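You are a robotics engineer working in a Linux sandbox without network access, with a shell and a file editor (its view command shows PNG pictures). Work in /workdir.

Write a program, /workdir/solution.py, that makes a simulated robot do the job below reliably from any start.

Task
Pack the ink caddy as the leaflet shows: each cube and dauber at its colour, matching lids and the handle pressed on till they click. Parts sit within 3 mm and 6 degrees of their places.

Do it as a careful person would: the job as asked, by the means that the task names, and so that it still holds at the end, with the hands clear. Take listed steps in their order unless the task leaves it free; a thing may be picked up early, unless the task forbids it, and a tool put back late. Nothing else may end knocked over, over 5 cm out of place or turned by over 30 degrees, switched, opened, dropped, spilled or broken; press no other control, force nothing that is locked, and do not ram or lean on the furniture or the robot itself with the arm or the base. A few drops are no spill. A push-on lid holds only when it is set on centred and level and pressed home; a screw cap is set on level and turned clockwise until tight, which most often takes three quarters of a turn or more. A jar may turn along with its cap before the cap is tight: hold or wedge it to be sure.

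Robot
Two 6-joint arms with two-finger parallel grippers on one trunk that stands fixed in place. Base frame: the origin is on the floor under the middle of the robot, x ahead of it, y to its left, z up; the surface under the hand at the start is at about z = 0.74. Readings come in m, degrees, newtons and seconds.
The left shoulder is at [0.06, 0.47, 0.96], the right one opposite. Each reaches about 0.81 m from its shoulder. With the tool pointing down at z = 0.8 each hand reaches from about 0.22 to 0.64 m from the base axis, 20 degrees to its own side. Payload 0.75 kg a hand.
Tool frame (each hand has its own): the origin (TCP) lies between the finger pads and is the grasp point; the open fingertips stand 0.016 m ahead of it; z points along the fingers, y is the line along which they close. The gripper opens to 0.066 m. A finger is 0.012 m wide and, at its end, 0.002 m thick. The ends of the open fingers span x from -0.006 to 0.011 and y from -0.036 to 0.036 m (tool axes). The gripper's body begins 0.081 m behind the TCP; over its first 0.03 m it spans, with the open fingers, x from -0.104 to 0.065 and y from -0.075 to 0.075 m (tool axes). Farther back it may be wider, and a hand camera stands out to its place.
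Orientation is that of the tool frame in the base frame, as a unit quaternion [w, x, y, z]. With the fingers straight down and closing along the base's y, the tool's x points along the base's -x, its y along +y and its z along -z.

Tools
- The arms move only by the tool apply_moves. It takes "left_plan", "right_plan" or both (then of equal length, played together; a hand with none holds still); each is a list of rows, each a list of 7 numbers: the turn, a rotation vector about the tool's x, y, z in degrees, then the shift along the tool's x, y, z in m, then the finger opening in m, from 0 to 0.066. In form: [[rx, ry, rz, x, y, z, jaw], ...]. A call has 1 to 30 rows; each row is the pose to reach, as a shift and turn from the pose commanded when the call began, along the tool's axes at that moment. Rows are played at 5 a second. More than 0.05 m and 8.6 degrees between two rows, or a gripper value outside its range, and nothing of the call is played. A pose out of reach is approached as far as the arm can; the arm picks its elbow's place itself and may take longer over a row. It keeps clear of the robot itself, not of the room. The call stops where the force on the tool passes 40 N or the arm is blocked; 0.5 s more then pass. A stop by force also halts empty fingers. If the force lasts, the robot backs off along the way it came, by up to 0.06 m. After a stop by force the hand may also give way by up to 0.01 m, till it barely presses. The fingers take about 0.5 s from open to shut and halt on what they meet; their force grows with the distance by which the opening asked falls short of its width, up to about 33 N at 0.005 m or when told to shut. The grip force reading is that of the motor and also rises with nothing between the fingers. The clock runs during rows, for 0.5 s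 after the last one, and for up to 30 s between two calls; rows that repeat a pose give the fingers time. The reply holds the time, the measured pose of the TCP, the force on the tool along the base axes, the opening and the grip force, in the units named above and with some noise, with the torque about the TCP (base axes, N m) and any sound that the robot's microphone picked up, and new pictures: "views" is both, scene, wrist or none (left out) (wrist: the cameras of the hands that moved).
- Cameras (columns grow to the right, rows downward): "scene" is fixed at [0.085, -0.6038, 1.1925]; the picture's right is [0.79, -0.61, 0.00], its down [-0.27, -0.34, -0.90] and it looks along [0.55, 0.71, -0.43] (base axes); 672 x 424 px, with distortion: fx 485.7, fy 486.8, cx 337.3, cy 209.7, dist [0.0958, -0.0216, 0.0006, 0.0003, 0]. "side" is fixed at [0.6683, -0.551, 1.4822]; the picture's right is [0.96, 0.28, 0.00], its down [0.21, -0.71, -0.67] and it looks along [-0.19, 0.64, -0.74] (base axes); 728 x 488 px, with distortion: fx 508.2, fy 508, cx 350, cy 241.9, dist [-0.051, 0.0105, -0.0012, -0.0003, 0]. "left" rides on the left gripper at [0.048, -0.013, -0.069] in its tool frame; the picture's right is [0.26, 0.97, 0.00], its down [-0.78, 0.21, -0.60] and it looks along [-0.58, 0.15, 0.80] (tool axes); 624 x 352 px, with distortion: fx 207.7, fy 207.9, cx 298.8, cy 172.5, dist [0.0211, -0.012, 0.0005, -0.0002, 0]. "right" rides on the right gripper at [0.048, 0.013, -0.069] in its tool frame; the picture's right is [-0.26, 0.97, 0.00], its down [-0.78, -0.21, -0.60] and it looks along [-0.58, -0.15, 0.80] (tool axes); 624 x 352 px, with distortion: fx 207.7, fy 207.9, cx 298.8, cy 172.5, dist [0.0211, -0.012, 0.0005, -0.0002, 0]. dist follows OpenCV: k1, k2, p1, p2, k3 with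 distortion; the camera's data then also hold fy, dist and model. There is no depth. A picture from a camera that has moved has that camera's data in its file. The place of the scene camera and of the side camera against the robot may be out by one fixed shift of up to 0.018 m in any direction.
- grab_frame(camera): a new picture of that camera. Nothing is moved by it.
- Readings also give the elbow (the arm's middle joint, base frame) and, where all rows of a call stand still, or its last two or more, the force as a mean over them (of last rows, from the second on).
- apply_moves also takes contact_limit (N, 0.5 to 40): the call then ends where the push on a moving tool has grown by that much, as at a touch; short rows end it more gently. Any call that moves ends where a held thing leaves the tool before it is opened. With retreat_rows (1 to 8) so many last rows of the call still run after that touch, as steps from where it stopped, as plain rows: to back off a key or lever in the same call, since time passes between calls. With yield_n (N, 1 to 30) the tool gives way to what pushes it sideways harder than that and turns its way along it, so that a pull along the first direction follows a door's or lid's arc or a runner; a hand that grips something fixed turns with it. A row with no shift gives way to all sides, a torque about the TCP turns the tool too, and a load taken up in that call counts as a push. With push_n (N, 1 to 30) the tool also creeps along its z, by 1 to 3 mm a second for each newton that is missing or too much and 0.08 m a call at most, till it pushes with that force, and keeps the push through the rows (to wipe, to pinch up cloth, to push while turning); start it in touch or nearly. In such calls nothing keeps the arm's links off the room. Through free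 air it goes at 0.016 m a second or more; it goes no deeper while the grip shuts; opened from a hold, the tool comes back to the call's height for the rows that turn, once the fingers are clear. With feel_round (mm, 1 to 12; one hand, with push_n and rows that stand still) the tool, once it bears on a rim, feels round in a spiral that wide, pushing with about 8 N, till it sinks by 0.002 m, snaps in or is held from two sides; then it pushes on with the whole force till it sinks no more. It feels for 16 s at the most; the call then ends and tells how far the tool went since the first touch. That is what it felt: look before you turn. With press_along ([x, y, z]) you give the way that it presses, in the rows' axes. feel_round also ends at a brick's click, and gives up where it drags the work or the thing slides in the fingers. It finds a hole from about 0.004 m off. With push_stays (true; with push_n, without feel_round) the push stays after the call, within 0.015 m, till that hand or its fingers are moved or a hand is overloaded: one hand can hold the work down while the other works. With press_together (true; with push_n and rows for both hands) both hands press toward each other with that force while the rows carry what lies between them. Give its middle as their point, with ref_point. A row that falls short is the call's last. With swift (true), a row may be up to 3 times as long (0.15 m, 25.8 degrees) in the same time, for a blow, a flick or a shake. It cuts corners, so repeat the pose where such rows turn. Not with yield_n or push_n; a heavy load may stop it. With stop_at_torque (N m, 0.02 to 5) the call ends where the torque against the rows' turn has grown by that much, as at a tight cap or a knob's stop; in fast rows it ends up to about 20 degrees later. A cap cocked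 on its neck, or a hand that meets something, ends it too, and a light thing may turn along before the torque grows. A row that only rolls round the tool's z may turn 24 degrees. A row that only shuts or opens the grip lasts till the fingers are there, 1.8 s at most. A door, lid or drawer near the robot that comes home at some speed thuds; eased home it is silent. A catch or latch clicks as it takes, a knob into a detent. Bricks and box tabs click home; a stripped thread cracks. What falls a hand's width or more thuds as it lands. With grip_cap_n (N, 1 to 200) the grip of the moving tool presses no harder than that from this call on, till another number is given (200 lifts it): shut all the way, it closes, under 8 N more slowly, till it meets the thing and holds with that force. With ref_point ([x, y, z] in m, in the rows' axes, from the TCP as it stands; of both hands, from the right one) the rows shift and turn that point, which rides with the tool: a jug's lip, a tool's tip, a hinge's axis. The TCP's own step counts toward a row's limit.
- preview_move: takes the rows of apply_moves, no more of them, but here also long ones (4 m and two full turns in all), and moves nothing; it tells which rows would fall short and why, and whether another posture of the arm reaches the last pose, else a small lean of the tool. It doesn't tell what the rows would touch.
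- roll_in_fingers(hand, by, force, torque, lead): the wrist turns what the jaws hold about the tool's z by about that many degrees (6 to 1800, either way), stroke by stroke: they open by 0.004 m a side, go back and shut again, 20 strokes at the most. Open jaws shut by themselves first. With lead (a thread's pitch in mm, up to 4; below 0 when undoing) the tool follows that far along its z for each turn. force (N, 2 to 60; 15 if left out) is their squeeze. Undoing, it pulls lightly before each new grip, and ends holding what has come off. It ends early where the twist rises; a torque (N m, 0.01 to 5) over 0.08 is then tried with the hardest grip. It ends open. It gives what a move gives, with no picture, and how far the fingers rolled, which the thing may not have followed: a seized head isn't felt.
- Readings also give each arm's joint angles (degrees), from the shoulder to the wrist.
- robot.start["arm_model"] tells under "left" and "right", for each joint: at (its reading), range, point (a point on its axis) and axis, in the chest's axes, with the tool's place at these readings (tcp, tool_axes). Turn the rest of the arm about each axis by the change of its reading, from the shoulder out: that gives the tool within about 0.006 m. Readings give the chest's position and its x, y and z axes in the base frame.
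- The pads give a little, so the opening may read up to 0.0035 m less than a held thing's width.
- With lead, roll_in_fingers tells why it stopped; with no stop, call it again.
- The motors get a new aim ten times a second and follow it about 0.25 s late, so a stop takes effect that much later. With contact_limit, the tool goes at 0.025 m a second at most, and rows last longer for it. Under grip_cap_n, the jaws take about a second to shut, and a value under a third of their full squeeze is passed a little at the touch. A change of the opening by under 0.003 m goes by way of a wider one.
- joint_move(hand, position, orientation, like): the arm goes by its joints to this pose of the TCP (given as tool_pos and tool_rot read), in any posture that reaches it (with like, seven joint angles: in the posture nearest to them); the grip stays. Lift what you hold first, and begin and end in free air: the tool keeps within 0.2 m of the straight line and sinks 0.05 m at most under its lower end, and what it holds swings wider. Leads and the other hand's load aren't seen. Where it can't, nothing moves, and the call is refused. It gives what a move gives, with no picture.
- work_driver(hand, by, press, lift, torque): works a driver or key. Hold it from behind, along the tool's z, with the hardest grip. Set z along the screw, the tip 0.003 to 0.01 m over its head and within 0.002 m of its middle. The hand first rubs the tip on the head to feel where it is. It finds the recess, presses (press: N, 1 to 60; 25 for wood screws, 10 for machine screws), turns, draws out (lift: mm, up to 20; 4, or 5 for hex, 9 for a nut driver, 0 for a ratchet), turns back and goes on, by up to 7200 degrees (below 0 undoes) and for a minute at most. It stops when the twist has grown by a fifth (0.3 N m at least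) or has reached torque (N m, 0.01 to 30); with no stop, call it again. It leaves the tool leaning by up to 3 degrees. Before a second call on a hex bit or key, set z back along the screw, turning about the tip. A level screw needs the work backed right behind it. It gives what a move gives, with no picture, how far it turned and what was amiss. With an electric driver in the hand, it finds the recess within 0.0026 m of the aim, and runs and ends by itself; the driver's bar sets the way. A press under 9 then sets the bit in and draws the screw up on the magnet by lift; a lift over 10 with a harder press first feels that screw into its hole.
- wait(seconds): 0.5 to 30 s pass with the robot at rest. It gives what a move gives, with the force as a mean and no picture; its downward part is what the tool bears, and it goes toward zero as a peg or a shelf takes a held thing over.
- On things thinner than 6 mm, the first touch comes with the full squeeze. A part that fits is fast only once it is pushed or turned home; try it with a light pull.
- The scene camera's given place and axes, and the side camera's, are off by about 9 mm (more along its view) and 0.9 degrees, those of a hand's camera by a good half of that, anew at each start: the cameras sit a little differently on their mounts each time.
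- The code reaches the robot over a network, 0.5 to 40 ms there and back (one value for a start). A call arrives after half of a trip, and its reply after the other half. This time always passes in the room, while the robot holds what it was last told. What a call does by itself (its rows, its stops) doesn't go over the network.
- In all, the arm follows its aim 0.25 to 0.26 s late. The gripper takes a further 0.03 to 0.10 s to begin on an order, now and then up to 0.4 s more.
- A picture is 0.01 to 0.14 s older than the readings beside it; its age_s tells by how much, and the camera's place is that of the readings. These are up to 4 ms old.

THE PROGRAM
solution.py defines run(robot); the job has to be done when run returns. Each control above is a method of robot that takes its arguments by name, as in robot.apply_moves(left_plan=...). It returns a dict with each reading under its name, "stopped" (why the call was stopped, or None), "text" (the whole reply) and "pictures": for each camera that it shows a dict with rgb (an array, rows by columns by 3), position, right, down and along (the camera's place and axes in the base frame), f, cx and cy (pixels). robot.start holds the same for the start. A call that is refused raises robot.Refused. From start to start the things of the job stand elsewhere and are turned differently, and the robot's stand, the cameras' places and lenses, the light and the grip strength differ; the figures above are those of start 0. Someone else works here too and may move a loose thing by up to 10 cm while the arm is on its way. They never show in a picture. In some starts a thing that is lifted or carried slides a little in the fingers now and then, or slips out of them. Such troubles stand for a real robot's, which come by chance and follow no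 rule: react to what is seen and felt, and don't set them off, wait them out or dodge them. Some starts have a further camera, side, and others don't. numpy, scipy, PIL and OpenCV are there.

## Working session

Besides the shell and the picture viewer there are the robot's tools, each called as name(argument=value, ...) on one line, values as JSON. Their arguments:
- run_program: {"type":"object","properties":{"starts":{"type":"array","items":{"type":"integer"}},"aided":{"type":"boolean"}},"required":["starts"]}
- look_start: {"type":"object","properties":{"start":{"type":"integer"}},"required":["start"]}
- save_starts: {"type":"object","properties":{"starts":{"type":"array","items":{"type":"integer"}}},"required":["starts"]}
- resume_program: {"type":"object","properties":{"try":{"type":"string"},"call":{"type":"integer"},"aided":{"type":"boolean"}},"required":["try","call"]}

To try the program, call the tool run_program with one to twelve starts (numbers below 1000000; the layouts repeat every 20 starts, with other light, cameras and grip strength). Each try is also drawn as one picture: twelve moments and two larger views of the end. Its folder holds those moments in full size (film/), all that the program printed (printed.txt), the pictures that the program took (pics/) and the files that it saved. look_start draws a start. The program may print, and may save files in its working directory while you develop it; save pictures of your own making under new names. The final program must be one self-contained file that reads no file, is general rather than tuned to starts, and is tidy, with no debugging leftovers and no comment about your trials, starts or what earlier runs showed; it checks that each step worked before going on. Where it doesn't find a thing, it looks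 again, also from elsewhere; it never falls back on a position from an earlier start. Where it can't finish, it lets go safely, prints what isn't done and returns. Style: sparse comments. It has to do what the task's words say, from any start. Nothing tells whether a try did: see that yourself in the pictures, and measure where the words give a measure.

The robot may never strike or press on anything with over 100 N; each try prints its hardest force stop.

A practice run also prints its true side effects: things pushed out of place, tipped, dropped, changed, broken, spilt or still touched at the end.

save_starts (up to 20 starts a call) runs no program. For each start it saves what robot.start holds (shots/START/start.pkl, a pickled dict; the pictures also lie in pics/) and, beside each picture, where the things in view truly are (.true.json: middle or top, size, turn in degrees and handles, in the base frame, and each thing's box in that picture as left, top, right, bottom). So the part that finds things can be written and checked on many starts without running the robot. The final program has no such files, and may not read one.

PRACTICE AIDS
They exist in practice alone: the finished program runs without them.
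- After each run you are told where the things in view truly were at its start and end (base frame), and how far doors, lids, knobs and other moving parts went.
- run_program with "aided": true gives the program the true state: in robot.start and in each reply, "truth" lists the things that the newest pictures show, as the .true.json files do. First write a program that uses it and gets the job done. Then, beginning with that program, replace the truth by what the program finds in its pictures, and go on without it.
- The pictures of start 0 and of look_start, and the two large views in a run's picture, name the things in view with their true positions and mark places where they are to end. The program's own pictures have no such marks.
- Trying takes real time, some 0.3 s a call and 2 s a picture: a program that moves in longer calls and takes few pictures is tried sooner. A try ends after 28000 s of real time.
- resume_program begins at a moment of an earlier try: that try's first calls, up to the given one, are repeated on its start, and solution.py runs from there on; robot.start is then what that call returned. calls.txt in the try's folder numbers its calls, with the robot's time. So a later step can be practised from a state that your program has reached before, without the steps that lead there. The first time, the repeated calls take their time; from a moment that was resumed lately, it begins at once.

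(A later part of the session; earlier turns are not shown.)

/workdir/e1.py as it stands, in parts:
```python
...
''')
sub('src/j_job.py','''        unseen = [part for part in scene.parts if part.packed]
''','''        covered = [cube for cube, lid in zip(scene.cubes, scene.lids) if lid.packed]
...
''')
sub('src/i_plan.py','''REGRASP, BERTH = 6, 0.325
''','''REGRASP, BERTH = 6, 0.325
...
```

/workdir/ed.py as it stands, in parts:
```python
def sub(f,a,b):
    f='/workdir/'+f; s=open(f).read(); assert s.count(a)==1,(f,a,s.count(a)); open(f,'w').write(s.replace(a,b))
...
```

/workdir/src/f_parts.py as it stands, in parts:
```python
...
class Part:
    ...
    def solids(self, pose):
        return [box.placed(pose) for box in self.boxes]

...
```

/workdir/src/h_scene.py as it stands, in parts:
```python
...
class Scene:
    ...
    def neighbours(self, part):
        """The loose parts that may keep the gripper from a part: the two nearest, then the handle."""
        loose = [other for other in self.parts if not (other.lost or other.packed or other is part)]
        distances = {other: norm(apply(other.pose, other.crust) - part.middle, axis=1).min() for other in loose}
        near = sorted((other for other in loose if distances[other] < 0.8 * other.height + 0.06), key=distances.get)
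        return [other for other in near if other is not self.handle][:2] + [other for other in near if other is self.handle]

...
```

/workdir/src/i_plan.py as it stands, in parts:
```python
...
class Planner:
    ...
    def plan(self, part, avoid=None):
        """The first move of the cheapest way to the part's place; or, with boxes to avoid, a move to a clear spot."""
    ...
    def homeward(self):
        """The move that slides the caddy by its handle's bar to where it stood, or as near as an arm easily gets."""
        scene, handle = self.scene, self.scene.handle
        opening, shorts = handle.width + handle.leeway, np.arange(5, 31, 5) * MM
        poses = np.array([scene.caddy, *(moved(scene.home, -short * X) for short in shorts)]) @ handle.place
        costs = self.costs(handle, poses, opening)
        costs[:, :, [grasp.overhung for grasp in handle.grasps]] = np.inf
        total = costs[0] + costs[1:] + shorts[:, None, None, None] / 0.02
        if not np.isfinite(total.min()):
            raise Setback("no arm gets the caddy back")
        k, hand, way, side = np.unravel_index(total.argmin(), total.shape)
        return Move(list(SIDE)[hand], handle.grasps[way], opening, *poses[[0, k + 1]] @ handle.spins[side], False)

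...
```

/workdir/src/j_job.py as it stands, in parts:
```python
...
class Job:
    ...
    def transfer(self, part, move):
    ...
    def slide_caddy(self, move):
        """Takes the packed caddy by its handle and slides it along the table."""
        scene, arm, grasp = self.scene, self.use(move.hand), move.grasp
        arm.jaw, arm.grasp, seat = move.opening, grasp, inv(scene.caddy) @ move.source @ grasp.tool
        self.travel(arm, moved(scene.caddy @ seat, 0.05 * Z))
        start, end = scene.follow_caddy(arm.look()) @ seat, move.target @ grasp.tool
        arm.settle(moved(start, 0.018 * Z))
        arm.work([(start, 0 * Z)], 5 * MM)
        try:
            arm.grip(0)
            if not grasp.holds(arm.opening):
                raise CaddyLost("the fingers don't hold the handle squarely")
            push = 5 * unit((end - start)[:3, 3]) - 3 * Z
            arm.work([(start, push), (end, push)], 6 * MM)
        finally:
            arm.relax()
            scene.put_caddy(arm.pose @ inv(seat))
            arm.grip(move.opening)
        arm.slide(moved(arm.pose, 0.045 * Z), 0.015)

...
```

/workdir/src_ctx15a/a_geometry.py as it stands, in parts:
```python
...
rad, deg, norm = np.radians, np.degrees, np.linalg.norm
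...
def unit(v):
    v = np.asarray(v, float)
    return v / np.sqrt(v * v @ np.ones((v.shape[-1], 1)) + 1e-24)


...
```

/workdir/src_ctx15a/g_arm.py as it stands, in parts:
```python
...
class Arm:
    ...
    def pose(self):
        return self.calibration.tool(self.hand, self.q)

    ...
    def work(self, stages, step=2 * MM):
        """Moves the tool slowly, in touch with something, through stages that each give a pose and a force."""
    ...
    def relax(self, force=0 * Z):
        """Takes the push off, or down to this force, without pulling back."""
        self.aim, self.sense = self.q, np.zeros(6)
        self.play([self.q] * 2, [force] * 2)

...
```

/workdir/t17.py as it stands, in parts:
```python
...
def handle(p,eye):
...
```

```bash
cd /workdir; for s in 21 24 25 27 30 31 35 39; do echo "== $s"; awk '/packed handle/{p=1} p' runs/038_start$s/log.txt | grep -E "EXTRA|  F |HOME|HEARD|SETBACK|not seated|gripped" | head -18 | cut -c1-170; done
```

```text
== 21
 123  255.5    21      F [5.1, 1.8, -0.2] [-0.05, -0.05, 0.03] [ 331.  -399.1  979.5] 0.0659
 124  262.0    21      F [-0.8, 4.8, 0.3] [0.11, 0.07, 0.1] [328.1   4.3 904.2] 0.0396
 125  262.7    21      F [-1.7, 4.9, 0.9] [0.12, 0.04, 0.08] [328.1   4.1 904.2] 0.0396
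 127  264.5    21      F [0.4, -1.7, 2.7] [0.12, 0.03, 0.13] [328.5   4.1 870.3] 0.0396
 128  265.5    21      F [2.7, -9.5, -1.8] [0.1, 0.01, 0.13] [329.6   3.6 874. ] 0.0396
 129  267.4    21      F [0.3, -0.7, 2.1] [0.08, 0.02, 0.11] [330.9   4.9 851.8] 0.0396
 130  268.5    21      F [-1.8, 1.3, 5.1] [-0.03, -0.15, 0.03] [330.3   4.4 851.2] 0.0149
 130  268.5    21     gripped 0.0149
 130  268.5    21 EXTRA -8
 131  275.1    21      F [-20.3, 8.3, 11.7] [-0.16, 0.04, -0.03] [462.4  16.1 844.4] 0.0149
 132  278.1    21      F [-24.3, 9.2, 12.1] [-0.07, -0.02, -0.05] [520.1  21.9 844.2] 0.0149
 133  279.2    21      F [2.0, -4.8, 2.9] [0.18, 0.12, 0.09] [519.8  21.9 844. ] 0.0149
 134  280.3    21      F [1.7, -2.8, -0.2] [0.11, 0.05, 0.07] [519.9  21.8 844.1] 0.04
 135  282.1    21      F [-1.6, 1.4, -3.8] [-0.11, -0.1, -0.06] [518.5  21.2 890.3] 0.04
 137  284.4    21 HOME [-34.4 -11.9   0. ][ 0.   0.  -1.4] {'name': 'weighted ink caddy', 'centre': [0.51, 0.025, 0.756], 'size': [0.2, 0.164, 0.032], 'yaw': 173.0, 'tilt
 141  290.9    21     gripped 0.0152
 144  293.2    21    HEARD pop STOP None
 174  319.6    22   SETBACK The caddy is packed.
== 24
 106  220.9    19      F [6.6, 2.1, 0.6] [-0.04, 0.0, 0.01] [ 331.3 -398.   980.5] 0.066
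 107  227.2    19      F [-3.7, 7.5, 0.1] [0.16, 0.1, 0.05] [335.4   5.3 906.4] 0.0397
 109  229.2    19      F [0.9, -1.9, 3.1] [0.15, 0.07, 0.08] [333.7   3.9 873.4] 0.0397
 110  230.1    19      F [-3.9, 8.2, 0.5] [-0.13, -0.07, -0.1] [334.9   3.5 871.8] 0.0397
 111  231.0    19      F [-0.8, 0.1, -3.7] [-0.17, -0.07, -0.07] [334.3   3.1 873.5] 0.0397
 112  231.9    19      F [2.7, -8.9, -1.2] [0.16, 0.12, 0.08] [335.7   3.6 873. ] 0.0397
 113  233.7    19      F [0.4, 0.2, 2.4] [0.15, 0.05, 0.12] [335.7   3.7 854.3] 0.0397
 114  234.8    19      F [-0.2, 0.5, 6.4] [0.01, 0.27, 0.06] [335.6   3.7 853.8] 0.0149
 114  234.8    19     gripped 0.0149
 114  234.8    19 EXTRA 0
 115  241.3    19      F [-18.9, 7.5, 3.8] [-0.1, -0.2, 0.07] [484.2  35.1 853.4] 0.0149
 116  243.5    19      F [-19.5, 6.8, 3.2] [-0.12, -0.2, 0.0] [518.4  43.6 853.2] 0.0149
 117  244.6    19      F [6.4, -8.0, 0.2] [-0.18, 0.17, 0.0] [518.1  43.4 853.5] 0.0149
 118  245.7    19      F [5.2, -6.8, 0.7] [0.01, 0.05, 0.0] [518.3  44.1 853.1] 0.0399
 119  247.4    19      F [-0.4, 0.4, -3.2] [-0.08, -0.11, -0.06] [518.9  43.  898.2] 0.0399
 121  249.4    20 HOME [-13.3 -10.    0. ][0.  0.  0.2] {'name': 'weighted ink caddy', 'centre': [0.524, 0.043, 0.756], 'size': [0.2, 0.164, 0.032], 'yaw': 164.0, 'tilt':
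 128  258.1    20     gripped 0.0149
 133  261.5    20    HEARD pop STOP None
== 25
 101  216.6    19      F [5.9, 2.3, 1.1] [0.0, 0.02, 0.03] [ 330.9 -399.5  980.9] 0.0654
 102  222.3    19      F [-4.3, 6.2, 0.3] [0.14, 0.06, -0.05] [338.    9.2 904.2] 0.0397
 104  224.1    19      F [1.0, -0.3, 3.1] [0.15, 0.11, -0.04] [335.7   8.6 872.5] 0.0397
 105  225.0    19      F [-4.0, 6.3, 0.0] [0.09, 0.16, -0.03] [335.7   7.5 872.5] 0.0397
 106  226.8    19      F [0.3, -2.3, 2.2] [0.13, 0.09, -0.05] [336.5   7.  855.2] 0.0397
 107  227.9    19      F [-0.4, 1.2, 7.8] [0.09, 0.25, -0.07] [336.3   7.1 854.8] 0.0149
 107  227.9    19     gripped 0.0149
 107  227.9    19 EXTRA -8
 108  234.4    19      F [-25.6, 10.5, 13.0] [-0.21, 0.03, 0.16] [468.3  -4.8 853.5] 0.015
 109  235.4    19      F [-23.1, 7.4, 14.6] [-0.08, 0.1, 0.08] [468.4  -4.9 853.5] 0.015
 110  236.7    19      F [5.7, -5.2, 5.8] [0.37, 0.1, 0.05] [468.2  -5.1 853.8] 0.015
 111  237.8    19      F [7.5, -8.1, 0.7] [0.12, 0.08, -0.06] [469.   -5.9 854. ] 0.0399
 112  239.5    19      F [-0.2, 0.7, -3.9] [-0.09, -0.1, 0.0] [470.2  -5.6 898.7] 0.0399
 114  243.9    19 HOME [ 11.8 -34.3   0. ][ 0.   0.  -1.3] {'name': 'weighted ink caddy', 'centre': [0.472, -0.01, 0.756], 'size': [0.2, 0.164, 0.032], 'yaw': -91.0, 'til
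 119  253.2    19     gripped 0.0149
 122  255.6    19    HEARD pop STOP None
 152  281.4    20   SETBACK The caddy is packed.
== 27
 100  218.7    20      F [6.6, 2.6, 1.3] [-0.08, 0.12, 0.02] [ 331.9 -399.1  980.6] 0.066
 101  224.4    20      F [-3.0, 4.2, 0.6] [0.07, 0.09, -0.07] [334.3  40.4 904.7] 0.0399
 103  226.2    20      F [1.0, -0.8, 2.5] [0.12, 0.09, -0.04] [332.8  40.9 873.3] 0.0399
 104  227.2    20      F [-4.3, 5.4, 0.2] [-0.06, -0.12, 0.04] [333.4  38.3 874.8] 0.0399
 105  228.1    20      F [4.8, -5.9, -2.7] [-0.06, 0.0, 0.06] [333.6  39.8 873.9] 0.0399
 106  229.1    20      F [5.8, -6.0, -1.3] [0.06, 0.0, -0.03] [331.   39.7 873.7] 0.0399
 107  230.8    20      F [0.8, -1.1, 2.3] [0.12, 0.09, -0.03] [331.6  41.1 855.2] 0.0399
 108  231.9    20      F [0.8, 0.0, 7.8] [0.28, 0.03, -0.1] [332.4  40.7 855.3] 0.0149
 108  231.9    20     gripped 0.0149
 108  231.9    20 EXTRA -8
 109  238.5    20      F [-23.6, 5.6, 13.5] [-0.21, 0.01, 0.17] [467.6  45.8 852.9] 0.015
 110  240.9    20      F [-25.0, 4.2, 12.0] [-0.2, -0.07, 0.08] [510.   49.  852.4] 0.015
 111  242.0    20      F [-1.8, -0.9, -4.0] [-0.31, -0.15, 0.11] [509.2  49.3 852.9] 0.0149
 112  243.2    20      F [-5.2, 3.4, -1.9] [-0.08, -0.1, 0.06] [508.9  50.4 853.2] 0.0399
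 113  244.9    20      F [8.9, -5.4, 0.1] [0.01, 0.12, -0.05] [510.3  51.3 902.3] 0.0399
 115  249.9    20 HOME [-16.  23.   0.][ 0.   0.  -1.1] {'name': 'weighted ink caddy', 'centre': [0.507, 0.044, 0.756], 'size': [0.2, 0.164, 0.032], 'yaw': 83.0, 'tilt': 
 122  262.0    20     gripped 0.0151
 127  265.6    20    HEARD pop STOP None
== 30
 105  223.5    20      F [4.9, 2.1, 1.0] [-0.04, 0.21, -0.01] [ 329.3 -399.   979.2] 0.066
 106  229.4    20      F [-3.6, 5.6, 1.1] [0.2, 0.1, -0.07] [333.8  -5.8 903.1] 0.0402
 108  231.1    20      F [0.7, -1.2, 2.3] [0.14, 0.17, -0.01] [333.   -7.2 871.9] 0.0402
 109  232.0    20      F [-2.2, 4.9, 1.2] [0.17, 0.08, -0.02] [332.5  -7.9 871.5] 0.0402
 110  232.9    20      F [1.1, -1.2, -3.5] [0.0, -0.01, -0.03] [333.1  -9.4 876.1] 0.0402
 111  233.9    20      F [-0.1, -1.2, 2.6] [0.17, 0.09, 0.0] [332.3  -6.8 870.2] 0.0402
 112  235.6    20      F [0.4, -1.0, 2.2] [0.21, 0.07, 0.0] [333.7  -7.2 852.9] 0.0402
 113  236.7    20      F [-0.3, -0.8, 5.6] [0.25, -0.07, 0.03] [333.2  -7.4 852.9] 0.0147
 113  236.7    20     gripped 0.0147
 113  236.7    20 EXTRA 6
 114  243.2    20    HEARD pop STOP None
 114  243.2    20      F [-18.1, 8.7, 1.3] [-0.35, 0.51, -0.18] [479.8 -10.1 862.5] 0.0165
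 115  244.4    20      F [-3.1, 0.7, 2.6] [-0.05, 0.19, -0.01] [476.9 -11.9 863.8] 0.0158
 116  246.1    20      F [-4.1, 4.3, 0.0] [-0.02, 0.01, 0.01] [474.8 -12.3 863.6] 0.0399
 117  247.8    20      F [0.3, 0.8, -4.4] [-0.16, -0.09, 0.02] [475.  -12.2 911.7] 0.0399
 120  259.5    20   SETBACK the caddy is not where it was
 127  270.8    21    HEARD snap STOP None
 137  291.9    22 HOME [ -4.5 -28.6   0. ][ 0.  0. -1.] {'name': 'weighted ink caddy', 'centre': [0.457, -0.008, 0.756], 'size': [0.2, 0.164, 0.032], 'yaw': 114.0, 'tilt'
== 31
 104  218.6    20      F [5.6, 2.6, 0.8] [-0.07, 0.16, -0.03] [ 328.  -400.1  979.4] 0.0662
 105  224.5    20      F [-3.4, 8.1, -0.1] [-0.21, 0.01, -0.03] [336.9  15.9 903.7] 0.0397
 107  226.2    20      F [1.1, -1.3, 2.3] [0.11, 0.11, 0.03] [336.3  19.  871.8] 0.0397
 108  227.2    20      F [-3.5, 7.6, -0.5] [-0.12, -0.1, -0.01] [336.2  17.1 872.1] 0.0397
 109  228.9    20      F [1.3, -0.5, 2.5] [0.14, 0.14, 0.02] [336.3  16.7 853.2] 0.0397
 110  230.0    20      F [0.3, -0.7, 8.8] [-0.02, 0.22, 0.01] [336.3  17.4 853. ] 0.015
 110  230.0    20     gripped 0.015
 110  230.0    20 EXTRA 0
 111  236.6    20      F [-18.7, 7.5, 3.1] [-0.15, -0.21, -0.05] [475.7  44.7 853.4] 0.015
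 112  237.3    20      F [-19.5, 6.4, 3.0] [-0.09, -0.16, -0.05] [475.7  44.7 853.4] 0.015
 113  238.4    20      F [-4.8, 6.3, -7.0] [-0.08, -0.32, -0.11] [475.   45.  853.4] 0.015
 114  239.6    20      F [6.3, -6.2, 0.2] [0.14, 0.1, 0.02] [475.4  44.4 853.2] 0.04
 115  241.3    20      F [1.3, -1.5, -4.1] [-0.06, -0.14, 0.0] [474.7  42.9 899.8] 0.04
 117  244.2    20 HOME [-18.4  -6.8   0. ][ 0.   0.  -1.4] {'name': 'weighted ink caddy', 'centre': [0.471, 0.047, 0.756], 'size': [0.2, 0.164, 0.032], 'yaw': 15.0, 'tilt
 123  253.3    20     gripped 0.015
 126  255.6    20    HEARD pop STOP None
 156  281.1    20   SETBACK The caddy is packed.
== 35
 113  228.9    19      F [4.9, 6.3, -0.7] [-0.11, 0.03, 0.04] [331.2  14.8 903.8] 0.0397
 115  230.7    19      F [1.0, 0.7, 2.4] [-0.1, 0.04, 0.08] [332.9  15.4 871.7] 0.0397
 116  232.4    19      F [0.2, 0.3, 2.7] [-0.13, 0.09, 0.05] [332.9  15.  853.9] 0.0397
 117  233.6    19      F [0.1, -0.6, 5.6] [-0.28, -0.07, 0.0] [332.8  15.1 853.7] 0.015
 117  233.6    19     gripped 0.015
 117  233.6    19 EXTRA -8
 118  240.2    19      F [-24.4, -8.7, 14.0] [0.28, -0.06, -0.11] [466.   20.1 853.4] 0.0151
 119  241.9    19      F [-25.2, -7.2, 12.8] [0.22, -0.1, -0.09] [489.2  19.4 853. ] 0.015
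 120  243.2    19      F [2.7, 1.4, 3.3] [0.07, -0.19, -0.16] [488.9  19.6 853.1] 0.015
 121  244.8    19      F [-1.1, -1.4, -1.1] [0.04, 0.07, 0.0] [489.   19.4 853.1] 0.0399
 122  246.5    19      F [-1.8, -0.8, -3.7] [0.14, -0.05, -0.02] [488.6  18.8 899.2] 0.0399
 124  250.9    19 HOME [-11.2 -33.2   0. ][0.  0.  1.3] {'name': 'weighted ink caddy', 'centre': [0.484, 0.027, 0.756], 'size': [0.2, 0.164, 0.032], 'yaw': -94.0, 'tilt':
 131  268.8    19     gripped 0.015
 134  271.1    19    HEARD pop STOP None
 164  297.4    20   SETBACK The caddy is packed.
== 39
 120  252.8    22      F [4.5, 1.2, 0.4] [-0.05, 0.1, 0.01] [ 330.2 -399.3  979.4] 0.0659
 121  258.3    22      F [-4.2, 6.0, 0.3] [-0.01, 0.07, -0.01] [337.6  21.5 903.7] 0.0398
 123  260.0    22      F [0.1, -1.7, 1.7] [0.1, 0.06, -0.05] [334.7  24.  873.6] 0.0398
 124  260.9    22      F [-4.6, 6.2, 0.4] [-0.05, -0.03, 0.02] [335.3  23.3 873.2] 0.0398
 125  262.7    22      F [1.5, -2.0, 2.7] [0.12, 0.04, -0.03] [334.4  23.7 855.7] 0.0398
 126  263.8    22      F [-0.3, 0.9, 9.0] [-0.03, 0.02, 0.01] [334.7  23.7 855.2] 0.0145
 126  263.8    22     gripped 0.0145
 126  263.8    22 EXTRA 0
 127  270.4    22      F [-20.9, 5.4, 3.2] [-0.17, -0.11, 0.18] [482.7  53.7 854. ] 0.0145
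 128  271.3    22      F [-21.8, 5.5, 3.9] [-0.09, -0.14, 0.15] [483.   53.7 854. ] 0.0145
 129  272.4    22      F [-6.3, 2.9, -6.4] [-0.22, -0.2, 0.12] [482.3  53.6 854.5] 0.0145
 130  273.5    22      F [-0.9, -0.5, -0.9] [-0.02, -0.13, 0.02] [483.8  53.5 854.7] 0.0402
 131  275.2    22      F [-1.5, 0.7, -3.5] [-0.12, -0.09, 0.01] [484.6  54.2 901.9] 0.0402
 133  280.0    23 HOME [  9.7 -10.7   0. ][ 0.   0.  -0.2] {'name': 'weighted ink caddy', 'centre': [0.489, 0.054, 0.756], 'size': [0.2, 0.164, 0.032], 'yaw': -95.0, 'til
 140  291.6    23     gripped 0.015
 143  293.9    23    HEARD pop STOP None
 173  319.4    23   SETBACK The caddy is packed.
```

```bash
cd /workdir && for s in 21 25 30; do echo "== $s"; grep -E "PULL" runs/038_start$s/log.txt | sed -e "s/{'name': 'weighted ink caddy', //" -e "s/'size'[^]]*],//" | cut -c1-150; done
```

```text
== 21
 143  292.0    21 PULL 0 -0.8723954912948084 [-0.7, -0.3, 6.7] 1 'centre': [0.51, 0.025, 0.756],  'yaw': 173.0, 'tilt': 0, 'foot_top_z': [0.74, 0.772]
 145  293.2    21 PULL 1 3.0287579307207713 [0.3, -2.6, -5.3] 0 'centre': [0.51, 0.025, 0.756],  'yaw': 173.0, 'tilt': 0, 'foot_top_z': [0.74, 0.772]}
 147  294.4    21 PULL 2 13.441547820472909 [4.1, -5.1, -2.5] 0 'centre': [0.51, 0.025, 0.756],  'yaw': 173.0, 'tilt': 0, 'foot_top_z': [0.74, 0.772]}
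 149  295.5    21 PULL 3 17.323976896095104 [1.7, -1.9, -3.8] 0 'centre': [0.51, 0.025, 0.756],  'yaw': 173.0, 'tilt': 0, 'foot_top_z': [0.74, 0.772]}
 151  296.7    21 PULL 4 25.123245853067687 [5.2, -8.1, -2.2] 0 'centre': [0.51, 0.025, 0.756],  'yaw': 173.0, 'tilt': 0, 'foot_top_z': [0.74, 0.772]}
 153  297.9    21 PULL 5 29.722469305752284 [-0.5, 1.6, -4.2] 0 'centre': [0.51, 0.025, 0.756],  'yaw': 173.0, 'tilt': 0, 'foot_top_z': [0.74, 0.772]}
 155  299.1    21 PULL 6 34.07674029192231 [1.2, -2.0, -3.4] 0 'centre': [0.51, 0.025, 0.756],  'yaw': 173.0, 'tilt': 0, 'foot_top_z': [0.74, 0.772]}
 157  300.3    21 PULL 7 41.3735467025258 [3.0, -3.6, -2.3] 0 'centre': [0.51, 0.025, 0.756],  'yaw': 173.0, 'tilt': 0, 'foot_top_z': [0.74, 0.772]}
 159  301.4    21 PULL 8 45.0013093151157 [-0.9, 1.2, -4.1] 0 'centre': [0.51, 0.025, 0.756],  'yaw': 173.0, 'tilt': 0, 'foot_top_z': [0.74, 0.772]}
 161  302.6    21 PULL 9 46.3708490609629 [-0.9, 1.9, -3.8] 0 'centre': [0.51, 0.025, 0.756],  'yaw': 173.0, 'tilt': 0, 'foot_top_z': [0.74, 0.772]}
 163  303.8    21 PULL 10 47.760862293683594 [1.8, -3.1, -2.6] 0 'centre': [0.51, 0.025, 0.756],  'yaw': 173.0, 'tilt': 0, 'foot_top_z': [0.74, 0.772]
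 165  304.9    21 PULL 11 51.51115877924462 [7.6, -9.9, -1.3] 0 'centre': [0.51, 0.025, 0.756],  'yaw': 173.0, 'tilt': 0, 'foot_top_z': [0.74, 0.772]}
 167  306.1    21 PULL 12 52.007102239087445 [5.5, -8.6, -1.3] 0 'centre': [0.51, 0.025, 0.756],  'yaw': 173.0, 'tilt': 0, 'foot_top_z': [0.74, 0.772]
 169  307.3    21 PULL 13 52.57539534541345 [4.7, -6.9, -3.1] 0 'centre': [0.51, 0.025, 0.756],  'yaw': 173.0, 'tilt': 0, 'foot_top_z': [0.74, 0.772]}
== 25
 121  254.4    19 PULL 0 -1.4553663823789753 [3.9, -0.8, 8.7] 1 'centre': [0.472, -0.01, 0.756],  'yaw': -91.0, 'tilt': 0, 'foot_top_z': [0.74, 0.772]
 123  255.6    19 PULL 1 1.771295072805934 [-1.8, 3.8, -4.0] 0 'centre': [0.472, -0.01, 0.756],  'yaw': -91.0, 'tilt': 0, 'foot_top_z': [0.74, 0.772]}
 125  256.7    19 PULL 2 2.9654442600220987 [-0.1, -0.1, -6.0] 0 'centre': [0.472, -0.01, 0.756],  'yaw': -91.0, 'tilt': 0, 'foot_top_z': [0.74, 0.772
 127  257.9    19 PULL 3 8.978177601562166 [1.7, -1.7, -5.4] 0 'centre': [0.472, -0.01, 0.756],  'yaw': -91.0, 'tilt': 0, 'foot_top_z': [0.74, 0.772]}
 129  259.0    19 PULL 4 20.89909123019984 [0.7, -1.5, -4.4] 0 'centre': [0.472, -0.01, 0.756],  'yaw': -91.0, 'tilt': 0, 'foot_top_z': [0.74, 0.772]}
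 131  260.2    19 PULL 5 27.572250702928347 [4.5, -4.3, -2.7] 0 'centre': [0.472, -0.01, 0.756],  'yaw': -91.0, 'tilt': 0, 'foot_top_z': [0.74, 0.772]
 133  261.4    19 PULL 6 32.231047599247 [3.7, -3.1, -2.9] 0 'centre': [0.472, -0.01, 0.756],  'yaw': -91.0, 'tilt': 0, 'foot_top_z': [0.74, 0.772]}
 135  262.5    20 PULL 7 40.755244508648424 [6.2, -7.0, -2.0] 0 'centre': [0.472, -0.01, 0.756],  'yaw': -91.0, 'tilt': 0, 'foot_top_z': [0.74, 0.772]
 137  263.7    20 PULL 8 42.52728518644433 [2.2, -0.9, -3.2] 0 'centre': [0.472, -0.01, 0.756],  'yaw': -91.0, 'tilt': 0, 'foot_top_z': [0.74, 0.772]}
 139  264.8    20 PULL 9 45.132258878069045 [4.2, -4.3, -2.8] 0 'centre': [0.472, -0.01, 0.756],  'yaw': -91.0, 'tilt': 0, 'foot_top_z': [0.74, 0.772]
 141  266.0    20 PULL 10 47.171443027779645 [6.1, -4.8, -3.0] 0 'centre': [0.472, -0.01, 0.756],  'yaw': -91.0, 'tilt': 0, 'foot_top_z': [0.74, 0.772
 143  267.1    20 PULL 11 47.766849148401235 [2.8, -1.9, -3.3] 0 'centre': [0.472, -0.01, 0.756],  'yaw': -91.0, 'tilt': 0, 'foot_top_z': [0.74, 0.772
 145  268.3    20 PULL 12 48.4338674516247 [1.3, -0.2, -3.5] 0 'centre': [0.472, -0.01, 0.756],  'yaw': -91.0, 'tilt': 0, 'foot_top_z': [0.74, 0.772]}
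 147  269.5    20 PULL 13 48.96195737790332 [0.2, -0.1, -3.8] 0 'centre': [0.472, -0.01, 0.756],  'yaw': -91.0, 'tilt': 0, 'foot_top_z': [0.74, 0.772]
== 30
 144  301.3    22 PULL 0 -0.48130411977898024 [-5.1, 5.1, 1.6] 1 'centre': [0.457, -0.008, 0.756],  'yaw': 114.0, 'tilt': 0, 'foot_top_z': [0.74, 0.77
 146  302.4    22 PULL 1 2.2418556706411685 [-1.6, 2.4, -5.4] 0 'centre': [0.457, -0.008, 0.756],  'yaw': 114.0, 'tilt': 0, 'foot_top_z': [0.74, 0.772
 148  303.6    22 PULL 2 6.005178104898423 [-0.6, 0.7, -4.1] 0 'centre': [0.457, -0.008, 0.756],  'yaw': 114.0, 'tilt': 0, 'foot_top_z': [0.74, 0.772]
 150  304.7    22 PULL 3 13.033439964619586 [1.3, -2.3, -4.6] 0 'centre': [0.457, -0.008, 0.756],  'yaw': 114.0, 'tilt': 0, 'foot_top_z': [0.74, 0.772
 152  305.8    22 PULL 4 22.667914796213108 [2.4, -1.5, -2.6] 0 'centre': [0.457, -0.008, 0.756],  'yaw': 114.0, 'tilt': 0, 'foot_top_z': [0.74, 0.772
 154  307.0    22 PULL 5 28.93681877314014 [0.6, 0.6, -4.4] 0 'centre': [0.457, -0.008, 0.756],  'yaw': 114.0, 'tilt': 0, 'foot_top_z': [0.74, 0.772]}
 156  308.1    22 PULL 6 35.97750927189436 [4.2, -3.8, -2.1] 0 'centre': [0.457, -0.008, 0.756],  'yaw': 114.0, 'tilt': 0, 'foot_top_z': [0.74, 0.772]
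 158  309.2    22 PULL 7 39.75608466359459 [-0.5, 1.1, -4.1] 0 'centre': [0.457, -0.008, 0.756],  'yaw': 114.0, 'tilt': 0, 'foot_top_z': [0.74, 0.772]
 160  310.4    22 PULL 8 47.86207869815628 [7.7, -7.4, -1.1] 0 'centre': [0.457, -0.008, 0.756],  'yaw': 114.0, 'tilt': 0, 'foot_top_z': [0.74, 0.772]
 162  311.5    22 PULL 9 48.24389098240489 [3.3, -4.8, -1.6] 0 'centre': [0.457, -0.008, 0.756],  'yaw': 114.0, 'tilt': 0, 'foot_top_z': [0.74, 0.772]
 164  312.6    22 PULL 10 49.77635494441057 [7.1, -6.9, -1.1] 0 'centre': [0.457, -0.008, 0.756],  'yaw': 114.0, 'tilt': 0, 'foot_top_z': [0.74, 0.772
 166  313.8    22 PULL 11 50.072368573344406 [5.5, -4.5, -2.5] 0 'centre': [0.457, -0.008, 0.756],  'yaw': 114.0, 'tilt': 0, 'foot_top_z': [0.74, 0.77
 168  314.9    22 PULL 12 50.42024511059151 [2.3, -3.9, -3.6] 0 'centre': [0.457, -0.008, 0.756],  'yaw': 114.0, 'tilt': 0, 'foot_top_z': [0.74, 0.772
 170  316.0    22 PULL 13 50.83995983227108 [2.7, -3.4, -2.5] 0 'centre': [0.457, -0.008, 0.756],  'yaw': 114.0, 'tilt': 0, 'foot_top_z': [0.74, 0.772
```

```bash
cd /workdir && python - <<'E'
from ed import *
sub('src/j_job.py','''            push = 5 * unit((end - start)[:3, 3]) - 3 * Z
            arm.work([(start, push), (end, push)], 6 * MM)
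        finally:
            arm.relax()
''','''            push = 10 * unit((end - start)[:3, 3]) - 6 * Z
            arm.work([(start, -6 * Z), (start, push), (end, push)], 6 * MM)
        finally:
            arm.relax(-5 * Z)
''')
sub('src/j_job.py','''"""Takes the packed caddy by its handle and slides it along the table."""''','''"""Slides the packed caddy along the table by its handle, bearing down all the while: a light pull takes the handle off."""''')
sub('src/i_plan.py','np.arange(5, 31, 5) * MM','np.arange(5, 26, 5) * MM')
E
cat > cfg.py <<'E'
def setup(job, g):
    np, MM, Z, log, sys = g["np"], g["MM"], g["Z"], g["log"], g["sys"]
    scene = job.scene
    scene.steps = [[scene.handle]]
    Arm = g["Arm"]
    send = Arm.send
    def told(arm, commands):
        send(arm, commands)
        if any(f.name == "slide_caddy" for f in g["traceback"].extract_stack()) and not arm.jaw:
            log("     F", arm.reply[arm.hand + "_contact_force"], arm.reply[arm.hand + "_torque"], arm.pose[:3, 3] * 1e3, arm.opening)
    Arm.send = told
    advance, state = job.advance, {}
    def aside_first(part):
        if not state and np.linalg.norm(scene.caddy[:2, 3] - (g["BERTH"], 0)) < 0.045:
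            state["done"] = True
            lid = min((l for l in scene.lids if not l.lost), key=lambda l: np.linalg.norm(l.middle - scene.handle.middle))
            log("NEIGHBOURS", lid, [str(p) for p in scene.neighbours(lid)])
            move = job.planner.plan(scene.handle, lid.solids(lid.pose))
            log("ASIDE", move and g["show"](move.target))
            if move:
                return job.transfer(scene.handle, move)
        return advance(part)
    job.advance = aside_first
    put_back = job.put_back
    def tested():
        put_back()
        log("HOME", g["show"](g["inv"](scene.home) @ scene.caddy), "clicks", job.clicks)
    job.put_back = tested
E
./mk.sh && echo ok
```

```text
ok
```

run_program(starts=[21,22,23,26,28,29,35,37], aided=true)

```text
start 21: the program ran to its end; ended at 286 s after 139 calls; force stops 0; side effects: none; picture: runs/039_start21/film.png
truly, at the start (base frame, m): weighted ink caddy middle [0.544, 0.035, 0.756], turned 175.0 degrees; red ink cube middle [0.468, 0.312, 0.759], turned -90.0 degrees; red dauber middle [0.607, 0.466, 0.748], turned 1.0 degrees; orange ink cube middle [0.531, 0.416, 0.759], turned 114.0 degrees; orange dauber middle [0.596, 0.252, 0.773], turned -90.0 degrees; yellow ink cube middle [0.504, 0.176, 0.757], turned -166.0 degrees; yellow dauber middle [0.596, 0.332, 0.773], turned -90.0 degrees; green ink cube middle [0.532, 0.24, 0.759], turned -90.0 degrees; green dauber middle [0.651, 0.28, 0.764], turned 127.0 degrees; blue ink cube middle [0.529, 0.3, 0.759], turned -103.0 degrees; blue dauber middle [0.691, 0.37, 0.764], turned 116.0 degrees; purple ink cube middle [0.423, 0.42, 0.756], turned 17.0 degrees; purple dauber middle [0.73, 0.312, 0.764], turned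 -131.0 degrees; red lid middle [0.557, -0.31, 0.754], turned -94.0 degrees; orange lid middle [0.28, -0.251, 0.745], turned 109.0 degrees; yellow lid middle [0.571, -0.137, 0.754], turned -23.0 degrees
truly, at the end (base frame, m): weighted ink caddy middle [0.536, 0.036, 0.756], turned 177.0 degrees; red ink cube middle [0.468, 0.312, 0.759], turned -90.0 degrees; red dauber middle [0.607, 0.466, 0.748], turned 1.0 degrees; orange ink cube middle [0.531, 0.416, 0.759], turned 114.0 degrees; orange dauber middle [0.596, 0.252, 0.773], turned -90.0 degrees; yellow ink cube middle [0.504, 0.176, 0.757], turned -166.0 degrees; yellow dauber middle [0.596, 0.332, 0.773], turned -90.0 degrees; green ink cube middle [0.532, 0.24, 0.759], turned -90.0 degrees; green dauber middle [0.651, 0.28, 0.764], turned 127.0 degrees; blue ink cube middle [0.529, 0.3, 0.759], turned -103.0 degrees; blue dauber middle [0.691, 0.37, 0.764], turned 116.0 degrees; purple ink cube middle [0.423, 0.42, 0.756], turned 17.0 degrees; purple dauber middle [0.73, 0.312, 0.764], turned -131.0 degrees; red lid middle [0.557, -0.31, 0.754], turned -94.0 degrees; orange lid middle [0.28, -0.251, 0.745], turned 109.0 degrees; yellow lid middle [0.571, -0.137, 0.754], turned -23.0 degrees
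The caddy is packed.

start 22: the program ran to its end; ended at 315 s after 157 calls; force stops 0; side effects: none; picture: runs/039_start22/film.png
truly, at the start (base frame, m): weighted ink caddy middle [0.519, 0.04, 0.756], turned -86.0 degrees; red ink cube middle [0.442, 0.333, 0.759], turned 67.0 degrees; red dauber middle [0.657, 0.409, 0.764], turned 117.0 degrees; orange ink cube middle [0.499, 0.436, 0.759], turned 75.0 degrees; orange dauber middle [0.584, 0.176, 0.748], turned 180.0 degrees; yellow ink cube middle [0.426, 0.256, 0.756], turned -179.0 degrees; yellow dauber middle [0.572, 0.358, 0.773], turned 10.0 degrees; green ink cube middle [0.534, 0.258, 0.759], turned -90.0 degrees; green dauber middle [0.62, 0.207, 0.773], turned 100.0 degrees; blue ink cube middle [0.526, 0.359, 0.759], turned -74.0 degrees; blue dauber middle [0.598, 0.43, 0.773], turned -90.0 degrees; purple ink cube middle [0.416, 0.439, 0.754], turned -81.0 degrees; purple dauber middle [0.598, 0.31, 0.773], turned -90.0 degrees; red lid middle [0.546, -0.305, 0.754], turned -88.0 degrees; orange lid middle [0.45, -0.355, 0.753], turned 147.0 degrees; yellow lid middle [0.559, -0.127, 0.754], turned 40.0 degrees
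truly, at the end (base frame, m): weighted ink caddy middle [0.515, 0.036, 0.756], turned -85.0 degrees; red ink cube middle [0.442, 0.333, 0.759], turned 67.0 degrees; red dauber middle [0.657, 0.409, 0.764], turned 117.0 degrees; orange ink cube middle [0.499, 0.436, 0.759], turned 75.0 degrees; orange dauber middle [0.584, 0.176, 0.748], turned 180.0 degrees; yellow ink cube middle [0.426, 0.256, 0.756], turned -179.0 degrees; yellow dauber middle [0.572, 0.358, 0.773], turned 10.0 degrees; green ink cube middle [0.534, 0.258, 0.759], turned -90.0 degrees; green dauber middle [0.62, 0.207, 0.773], turned 100.0 degrees; blue ink cube middle [0.526, 0.359, 0.759], turned -74.0 degrees; blue dauber middle [0.598, 0.43, 0.773], turned -90.0 degrees; purple ink cube middle [0.416, 0.439, 0.754], turned -81.0 degrees; purple dauber middle [0.598, 0.31, 0.773], turned -90.0 degrees; red lid middle [0.546, -0.305, 0.754], turned -88.0 degrees; orange lid middle [0.45, -0.355, 0.753], turned 147.0 degrees; yellow lid middle [0.559, -0.127, 0.754], turned 40.0 degrees
The caddy is packed.

start 23: the program ran to its end; ended at 276 s after 136 calls; force stops 0; side effects: none; picture: runs/039_start23/film.png
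truly, at the start (base frame, m): weighted ink caddy middle [0.498, 0.048, 0.756], turned 171.0 degrees; red ink cube middle [0.412, 0.304, 0.75], turned 0.0 degrees; red dauber middle [0.598, 0.39, 0.773], turned -90.0 degrees; orange ink cube middle [0.553, 0.411, 0.759], turned -19.0 degrees; orange dauber middle [0.645, 0.211, 0.764], turned -17.0 degrees; yellow ink cube middle [0.41, 0.235, 0.75], turned -36.0 degrees; yellow dauber middle [0.659, 0.292, 0.764], turned 58.0 degrees; green ink cube middle [0.517, 0.222, 0.759], turned -104.0 degrees; green dauber middle [0.647, 0.254, 0.764], turned -5.0 degrees; blue ink cube middle [0.497, 0.347, 0.759], turned -46.0 degrees; blue dauber middle [0.653, 0.444, 0.748], turned -93.0 degrees; purple ink cube middle [0.411, 0.389, 0.75], turned -159.0 degrees; purple dauber middle [0.569, 0.324, 0.773], turned 124.0 degrees; red lid middle [0.534, -0.292, 0.754], turned -90.0 degrees; orange lid middle [0.49, -0.354, 0.753], turned -35.0 degrees; yellow lid middle [0.549, -0.128, 0.754], turned 139.0 degrees
truly, at the end (base frame, m): weighted ink caddy middle [0.492, 0.042, 0.756], turned 172.0 degrees; red ink cube middle [0.412, 0.304, 0.75], turned 0.0 degrees; red dauber middle [0.598, 0.39, 0.773], turned -90.0 degrees; orange ink cube middle [0.553, 0.411, 0.759], turned -19.0 degrees; orange dauber middle [0.645, 0.211, 0.764], turned -17.0 degrees; yellow ink cube middle [0.41, 0.235, 0.75], turned -36.0 degrees; yellow dauber middle [0.659, 0.292, 0.764], turned 58.0 degrees; green ink cube middle [0.517, 0.222, 0.759], turned -104.0 degrees; green dauber middle [0.647, 0.254, 0.764], turned -5.0 degrees; blue ink cube middle [0.497, 0.347, 0.759], turned -46.0 degrees; blue dauber middle [0.653, 0.444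, 0.748], turned -93.0 degrees; purple ink cube middle [0.411, 0.389, 0.75], turned -159.0 degrees; purple dauber middle [0.569, 0.324, 0.773], turned 124.0 degrees; red lid middle [0.534, -0.292, 0.754], turned -90.0 degrees; orange lid middle [0.49, -0.354, 0.753], turned -35.0 degrees; yellow lid middle [0.549, -0.128, 0.754], turned 139.0 degrees
The caddy is packed.

start 26: the program ran to its end; ended at 271 s after 130 calls; force stops 0; side effects: none; picture: runs/039_start26/film.png
truly, at the start (base frame, m): weighted ink caddy middle [0.51, -0.006, 0.756], turned 16.0 degrees; red ink cube middle [0.47, 0.28, 0.759], turned -90.0 degrees; red dauber middle [0.654, 0.356, 0.764], turned -16.0 degrees; orange ink cube middle [0.561, 0.385, 0.759], turned -106.0 degrees; orange dauber middle [0.598, 0.22, 0.773], turned -90.0 degrees; yellow ink cube middle [0.436, 0.228, 0.759], turned 141.0 degrees; yellow dauber middle [0.598, 0.3, 0.773], turned -90.0 degrees; green ink cube middle [0.534, 0.208, 0.759], turned -90.0 degrees; green dauber middle [0.65, 0.163, 0.764], turned -1.0 degrees; blue ink cube middle [0.534, 0.28, 0.759], turned -90.0 degrees; blue dauber middle [0.659, 0.495, 0.764], turned -32.0 degrees; purple ink cube middle [0.451, 0.419, 0.756], turned -48.0 degrees; purple dauber middle [0.656, 0.306, 0.764], turned 123.0 degrees; red lid middle [0.552, -0.388, 0.754], turned -140.0 degrees; orange lid middle [0.47, -0.366, 0.754], turned 87.0 degrees; yellow lid middle [0.551, -0.206, 0.754], turned -92.0 degrees
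truly, at the end (base frame, m): weighted ink caddy middle [0.496, -0.006, 0.756], turned 15.0 degrees; red ink cube middle [0.47, 0.28, 0.759], turned -90.0 degrees; red dauber middle [0.654, 0.356, 0.764], turned -16.0 degrees; orange ink cube middle [0.561, 0.385, 0.759], turned -106.0 degrees; orange dauber middle [0.598, 0.22, 0.773], turned -90.0 degrees; yellow ink cube middle [0.436, 0.228, 0.759], turned 141.0 degrees; yellow dauber middle [0.598, 0.3, 0.773], turned -90.0 degrees; green ink cube middle [0.534, 0.208, 0.759], turned -90.0 degrees; green dauber middle [0.65, 0.163, 0.764], turned -1.0 degrees; blue ink cube middle [0.534, 0.28, 0.759], turned -90.0 degrees; blue dauber middle [0.659, 0.495, 0.764], turned -32.0 degrees; purple ink cube middle [0.451, 0.419, 0.756], turned -48.0 degrees; purple dauber middle [0.656, 0.306, 0.764], turned 123.0 degrees; red lid middle [0.552, -0.388, 0.754], turned -140.0 degrees; orange lid middle [0.47, -0.366, 0.754], turned 87.0 degrees; yellow lid middle [0.551, -0.206, 0.754], turned -92.0 degrees
The caddy is packed.

start 28: the program ran to its end; ended at 305 s after 149 calls; force stops 0; side effects: none; picture: runs/039_start28/film.png
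truly, at the start (base frame, m): weighted ink caddy middle [0.486, 0.037, 0.756], turned 5.0 degrees; red ink cube middle [0.417, 0.304, 0.756], turned 76.0 degrees; red dauber middle [0.717, 0.387, 0.764], turned 136.0 degrees; orange ink cube middle [0.523, 0.391, 0.759], turned -89.0 degrees; orange dauber middle [0.59, 0.261, 0.773], turned -89.0 degrees; yellow ink cube middle [0.415, 0.227, 0.755], turned -4.0 degrees; yellow dauber middle [0.654, 0.353, 0.764], turned -54.0 degrees; green ink cube middle [0.484, 0.177, 0.756], turned -144.0 degrees; green dauber middle [0.644, 0.21, 0.748], turned -89.0 degrees; blue ink cube middle [0.536, 0.294, 0.759], turned 62.0 degrees; blue dauber middle [0.703, 0.315, 0.764], turned -3.0 degrees; purple ink cube middle [0.439, 0.362, 0.759], turned 113.0 degrees; purple dauber middle [0.59, 0.301, 0.773], turned -89.0 degrees; red lid middle [0.586, -0.311, 0.754], turned 8.0 degrees; orange lid middle [0.508, -0.327, 0.754], turned 47.0 degrees; yellow lid middle [0.518, -0.13, 0.754], turned 3.0 degrees
truly, at the end (base frame, m): weighted ink caddy middle [0.481, 0.032, 0.756], turned 5.0 degrees; red ink cube middle [0.417, 0.304, 0.756], turned 76.0 degrees; red dauber middle [0.717, 0.387, 0.764], turned 136.0 degrees; orange ink cube middle [0.523, 0.391, 0.759], turned -89.0 degrees; orange dauber middle [0.59, 0.261, 0.773], turned -89.0 degrees; yellow ink cube middle [0.415, 0.227, 0.755], turned -4.0 degrees; yellow dauber middle [0.654, 0.353, 0.764], turned -54.0 degrees; green ink cube middle [0.484, 0.177, 0.756], turned -144.0 degrees; green dauber middle [0.644, 0.21, 0.748], turned -89.0 degrees; blue ink cube middle [0.536, 0.294, 0.759], turned 62.0 degrees; blue dauber middle [0.703, 0.315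, 0.764], turned -3.0 degrees; purple ink cube middle [0.439, 0.362, 0.759], turned 113.0 degrees; purple dauber middle [0.59, 0.301, 0.773], turned -89.0 degrees; red lid middle [0.586, -0.312, 0.754], turned 8.0 degrees; orange lid middle [0.508, -0.328, 0.754], turned 47.0 degrees; yellow lid middle [0.519, -0.131, 0.754], turned 3.0 degrees
The caddy is packed.

start 29: the program ran to its end; ended at 440 s after 221 calls; force stops 0; side effects: none; picture: runs/039_start29/film.png
truly, at the start (base frame, m): weighted ink caddy middle [0.513, 0.035, 0.756], turned -88.0 degrees; red ink cube middle [0.349, 0.342, 0.75], turned 2.0 degrees; red dauber middle [0.598, 0.39, 0.773], turned -90.0 degrees; orange ink cube middle [0.55, 0.443, 0.759], turned 2.0 degrees; orange dauber middle [0.595, 0.185, 0.764], turned 75.0 degrees; yellow ink cube middle [0.408, 0.229, 0.75], turned -19.0 degrees; yellow dauber middle [0.598, 0.35, 0.773], turned -90.0 degrees; green ink cube middle [0.534, 0.258, 0.759], turned -90.0 degrees; green dauber middle [0.598, 0.23, 0.773], turned -90.0 degrees; blue ink cube middle [0.534, 0.342, 0.759], turned -21.0 degrees; blue dauber middle [0.659, 0.327, 0.764], turned -82.0 degrees; purple ink cube middle [0.488, 0.428, 0.759], turned 40.0 degrees; purple dauber middle [0.62, 0.291, 0.773], turned 80.0 degrees; red lid middle [0.554, -0.355, 0.753], turned 148.0 degrees; orange lid middle [0.282, -0.194, 0.745], turned -157.0 degrees; yellow lid middle [0.554, -0.132, 0.754], turned 109.0 degrees
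truly, at the end (base frame, m): weighted ink caddy middle [0.51, 0.032, 0.756], turned -87.0 degrees; red ink cube middle [0.349, 0.342, 0.75], turned 2.0 degrees; red dauber middle [0.598, 0.39, 0.773], turned -90.0 degrees; orange ink cube middle [0.55, 0.443, 0.759], turned 2.0 degrees; orange dauber middle [0.595, 0.185, 0.764], turned 75.0 degrees; yellow ink cube middle [0.408, 0.229, 0.75], turned -19.0 degrees; yellow dauber middle [0.598, 0.35, 0.773], turned -90.0 degrees; green ink cube middle [0.534, 0.258, 0.759], turned -90.0 degrees; green dauber middle [0.598, 0.23, 0.773], turned -90.0 degrees; blue ink cube middle [0.534, 0.342, 0.759], turned -21.0 degrees; blue dauber middle [0.659, 0.327, 0.764], turned -82.0 degrees; purple ink cube middle [0.488, 0.428, 0.759], turned 40.0 degrees; purple dauber middle [0.62, 0.291, 0.773], turned 80.0 degrees; red lid middle [0.554, -0.355, 0.753], turned 148.0 degrees; orange lid middle [0.282, -0.194, 0.745], turned -157.0 degrees; yellow lid middle [0.554, -0.132, 0.754], turned 109.0 degrees
handle, the caddy is not where it was
handle, it has slipped out of the fingers
The caddy is packed.

start 35: the program ran to its end; ended at 272 s after 133 calls; force stops 0; side effects: none; picture: runs/039_start35/film.png
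truly, at the start (base frame, m): weighted ink caddy middle [0.518, 0.014, 0.756], turned -95.0 degrees; red ink cube middle [0.449, 0.278, 0.759], turned -77.0 degrees; red dauber middle [0.502, 0.48, 0.764], turned -48.0 degrees; orange ink cube middle [0.406, 0.445, 0.75], turned 153.0 degrees; orange dauber middle [0.598, 0.22, 0.773], turned -90.0 degrees; yellow ink cube middle [0.47, 0.208, 0.759], turned -90.0 degrees; yellow dauber middle [0.656, 0.372, 0.764], turned 134.0 degrees; green ink cube middle [0.534, 0.208, 0.759], turned -90.0 degrees; green dauber middle [0.65, 0.242, 0.764], turned 176.0 degrees; blue ink cube middle [0.506, 0.295, 0.759], turned -111.0 degrees; blue dauber middle [0.721, 0.309, 0.764], turned -36.0 degrees; purple ink cube middle [0.455, 0.356, 0.759], turned -94.0 degrees; purple dauber middle [0.56, 0.257, 0.773], turned -153.0 degrees; red lid middle [0.584, -0.352, 0.754], turned 2.0 degrees; orange lid middle [0.473, -0.347, 0.754], turned 84.0 degrees; yellow lid middle [0.513, -0.182, 0.754], turned 132.0 degrees
truly, at the end (base frame, m): weighted ink caddy middle [0.509, 0.016, 0.756], turned -95.0 degrees; red ink cube middle [0.449, 0.278, 0.759], turned -77.0 degrees; red dauber middle [0.502, 0.48, 0.764], turned -48.0 degrees; orange ink cube middle [0.406, 0.445, 0.75], turned 153.0 degrees; orange dauber middle [0.598, 0.22, 0.773], turned -90.0 degrees; yellow ink cube middle [0.47, 0.208, 0.759], turned -90.0 degrees; yellow dauber middle [0.656, 0.372, 0.764], turned 134.0 degrees; green ink cube middle [0.534, 0.208, 0.759], turned -90.0 degrees; green dauber middle [0.65, 0.242, 0.764], turned 176.0 degrees; blue ink cube middle [0.506, 0.295, 0.759], turned -111.0 degrees; blue dauber middle [0.721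, 0.309, 0.764], turned -36.0 degrees; purple ink cube middle [0.455, 0.356, 0.759], turned -94.0 degrees; purple dauber middle [0.56, 0.257, 0.773], turned -153.0 degrees; red lid middle [0.584, -0.352, 0.754], turned 2.0 degrees; orange lid middle [0.473, -0.347, 0.754], turned 84.0 degrees; yellow lid middle [0.513, -0.182, 0.754], turned 132.0 degrees
The caddy is packed.

start 37: the program ran to its end; ended at 349 s after 171 calls; force stops 0; side effects: none; picture: runs/039_start37/film.png
truly, at the start (base frame, m): weighted ink caddy middle [0.518, 0.055, 0.756], turned -90.0 degrees; red ink cube middle [0.412, 0.296, 0.75], turned 168.0 degrees; red dauber middle [0.65, 0.393, 0.764], turned -87.0 degrees; orange ink cube middle [0.547, 0.407, 0.759], turned -16.0 degrees; orange dauber middle [0.598, 0.27, 0.773], turned -90.0 degrees; yellow ink cube middle [0.47, 0.258, 0.759], turned -90.0 degrees; yellow dauber middle [0.598, 0.35, 0.773], turned -90.0 degrees; green ink cube middle [0.541, 0.212, 0.759], turned -58.0 degrees; green dauber middle [0.608, 0.175, 0.748], turned -169.0 degrees; blue ink cube middle [0.534, 0.33, 0.759], turned -90.0 degrees; blue dauber middle [0.61, 0.484, 0.764], turned 116.0 degrees; purple ink cube middle [0.466, 0.45, 0.759], turned -38.0 degrees; purple dauber middle [0.656, 0.327, 0.764], turned 170.0 degrees; red lid middle [0.553, -0.277, 0.754], turned 102.0 degrees; orange lid middle [0.466, -0.33, 0.754], turned 67.0 degrees; yellow lid middle [0.504, -0.078, 0.751], turned -75.0 degrees
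truly, at the end (base frame, m): weighted ink caddy middle [0.516, 0.05, 0.756], turned -89.0 degrees; red ink cube middle [0.412, 0.296, 0.75], turned 168.0 degrees; red dauber middle [0.65, 0.393, 0.764], turned -87.0 degrees; orange ink cube middle [0.547, 0.407, 0.759], turned -16.0 degrees; orange dauber middle [0.598, 0.27, 0.773], turned -90.0 degrees; yellow ink cube middle [0.47, 0.258, 0.759], turned -90.0 degrees; yellow dauber middle [0.598, 0.35, 0.773], turned -90.0 degrees; green ink cube middle [0.541, 0.212, 0.759], turned -58.0 degrees; green dauber middle [0.608, 0.175, 0.748], turned -169.0 degrees; blue ink cube middle [0.534, 0.33, 0.759], turned -90.0 degrees; blue dauber middle [0.61, 0.484, 0.764], turned 116.0 degrees; purple ink cube middle [0.466, 0.45, 0.759], turned -38.0 degrees; purple dauber middle [0.656, 0.327, 0.764], turned 170.0 degrees; red lid middle [0.553, -0.277, 0.754], turned 102.0 degrees; orange lid middle [0.466, -0.329, 0.754], turned 67.0 degrees; yellow lid middle [0.274, -0.165, 0.745], turned -61.0 degrees
The caddy is packed.
```

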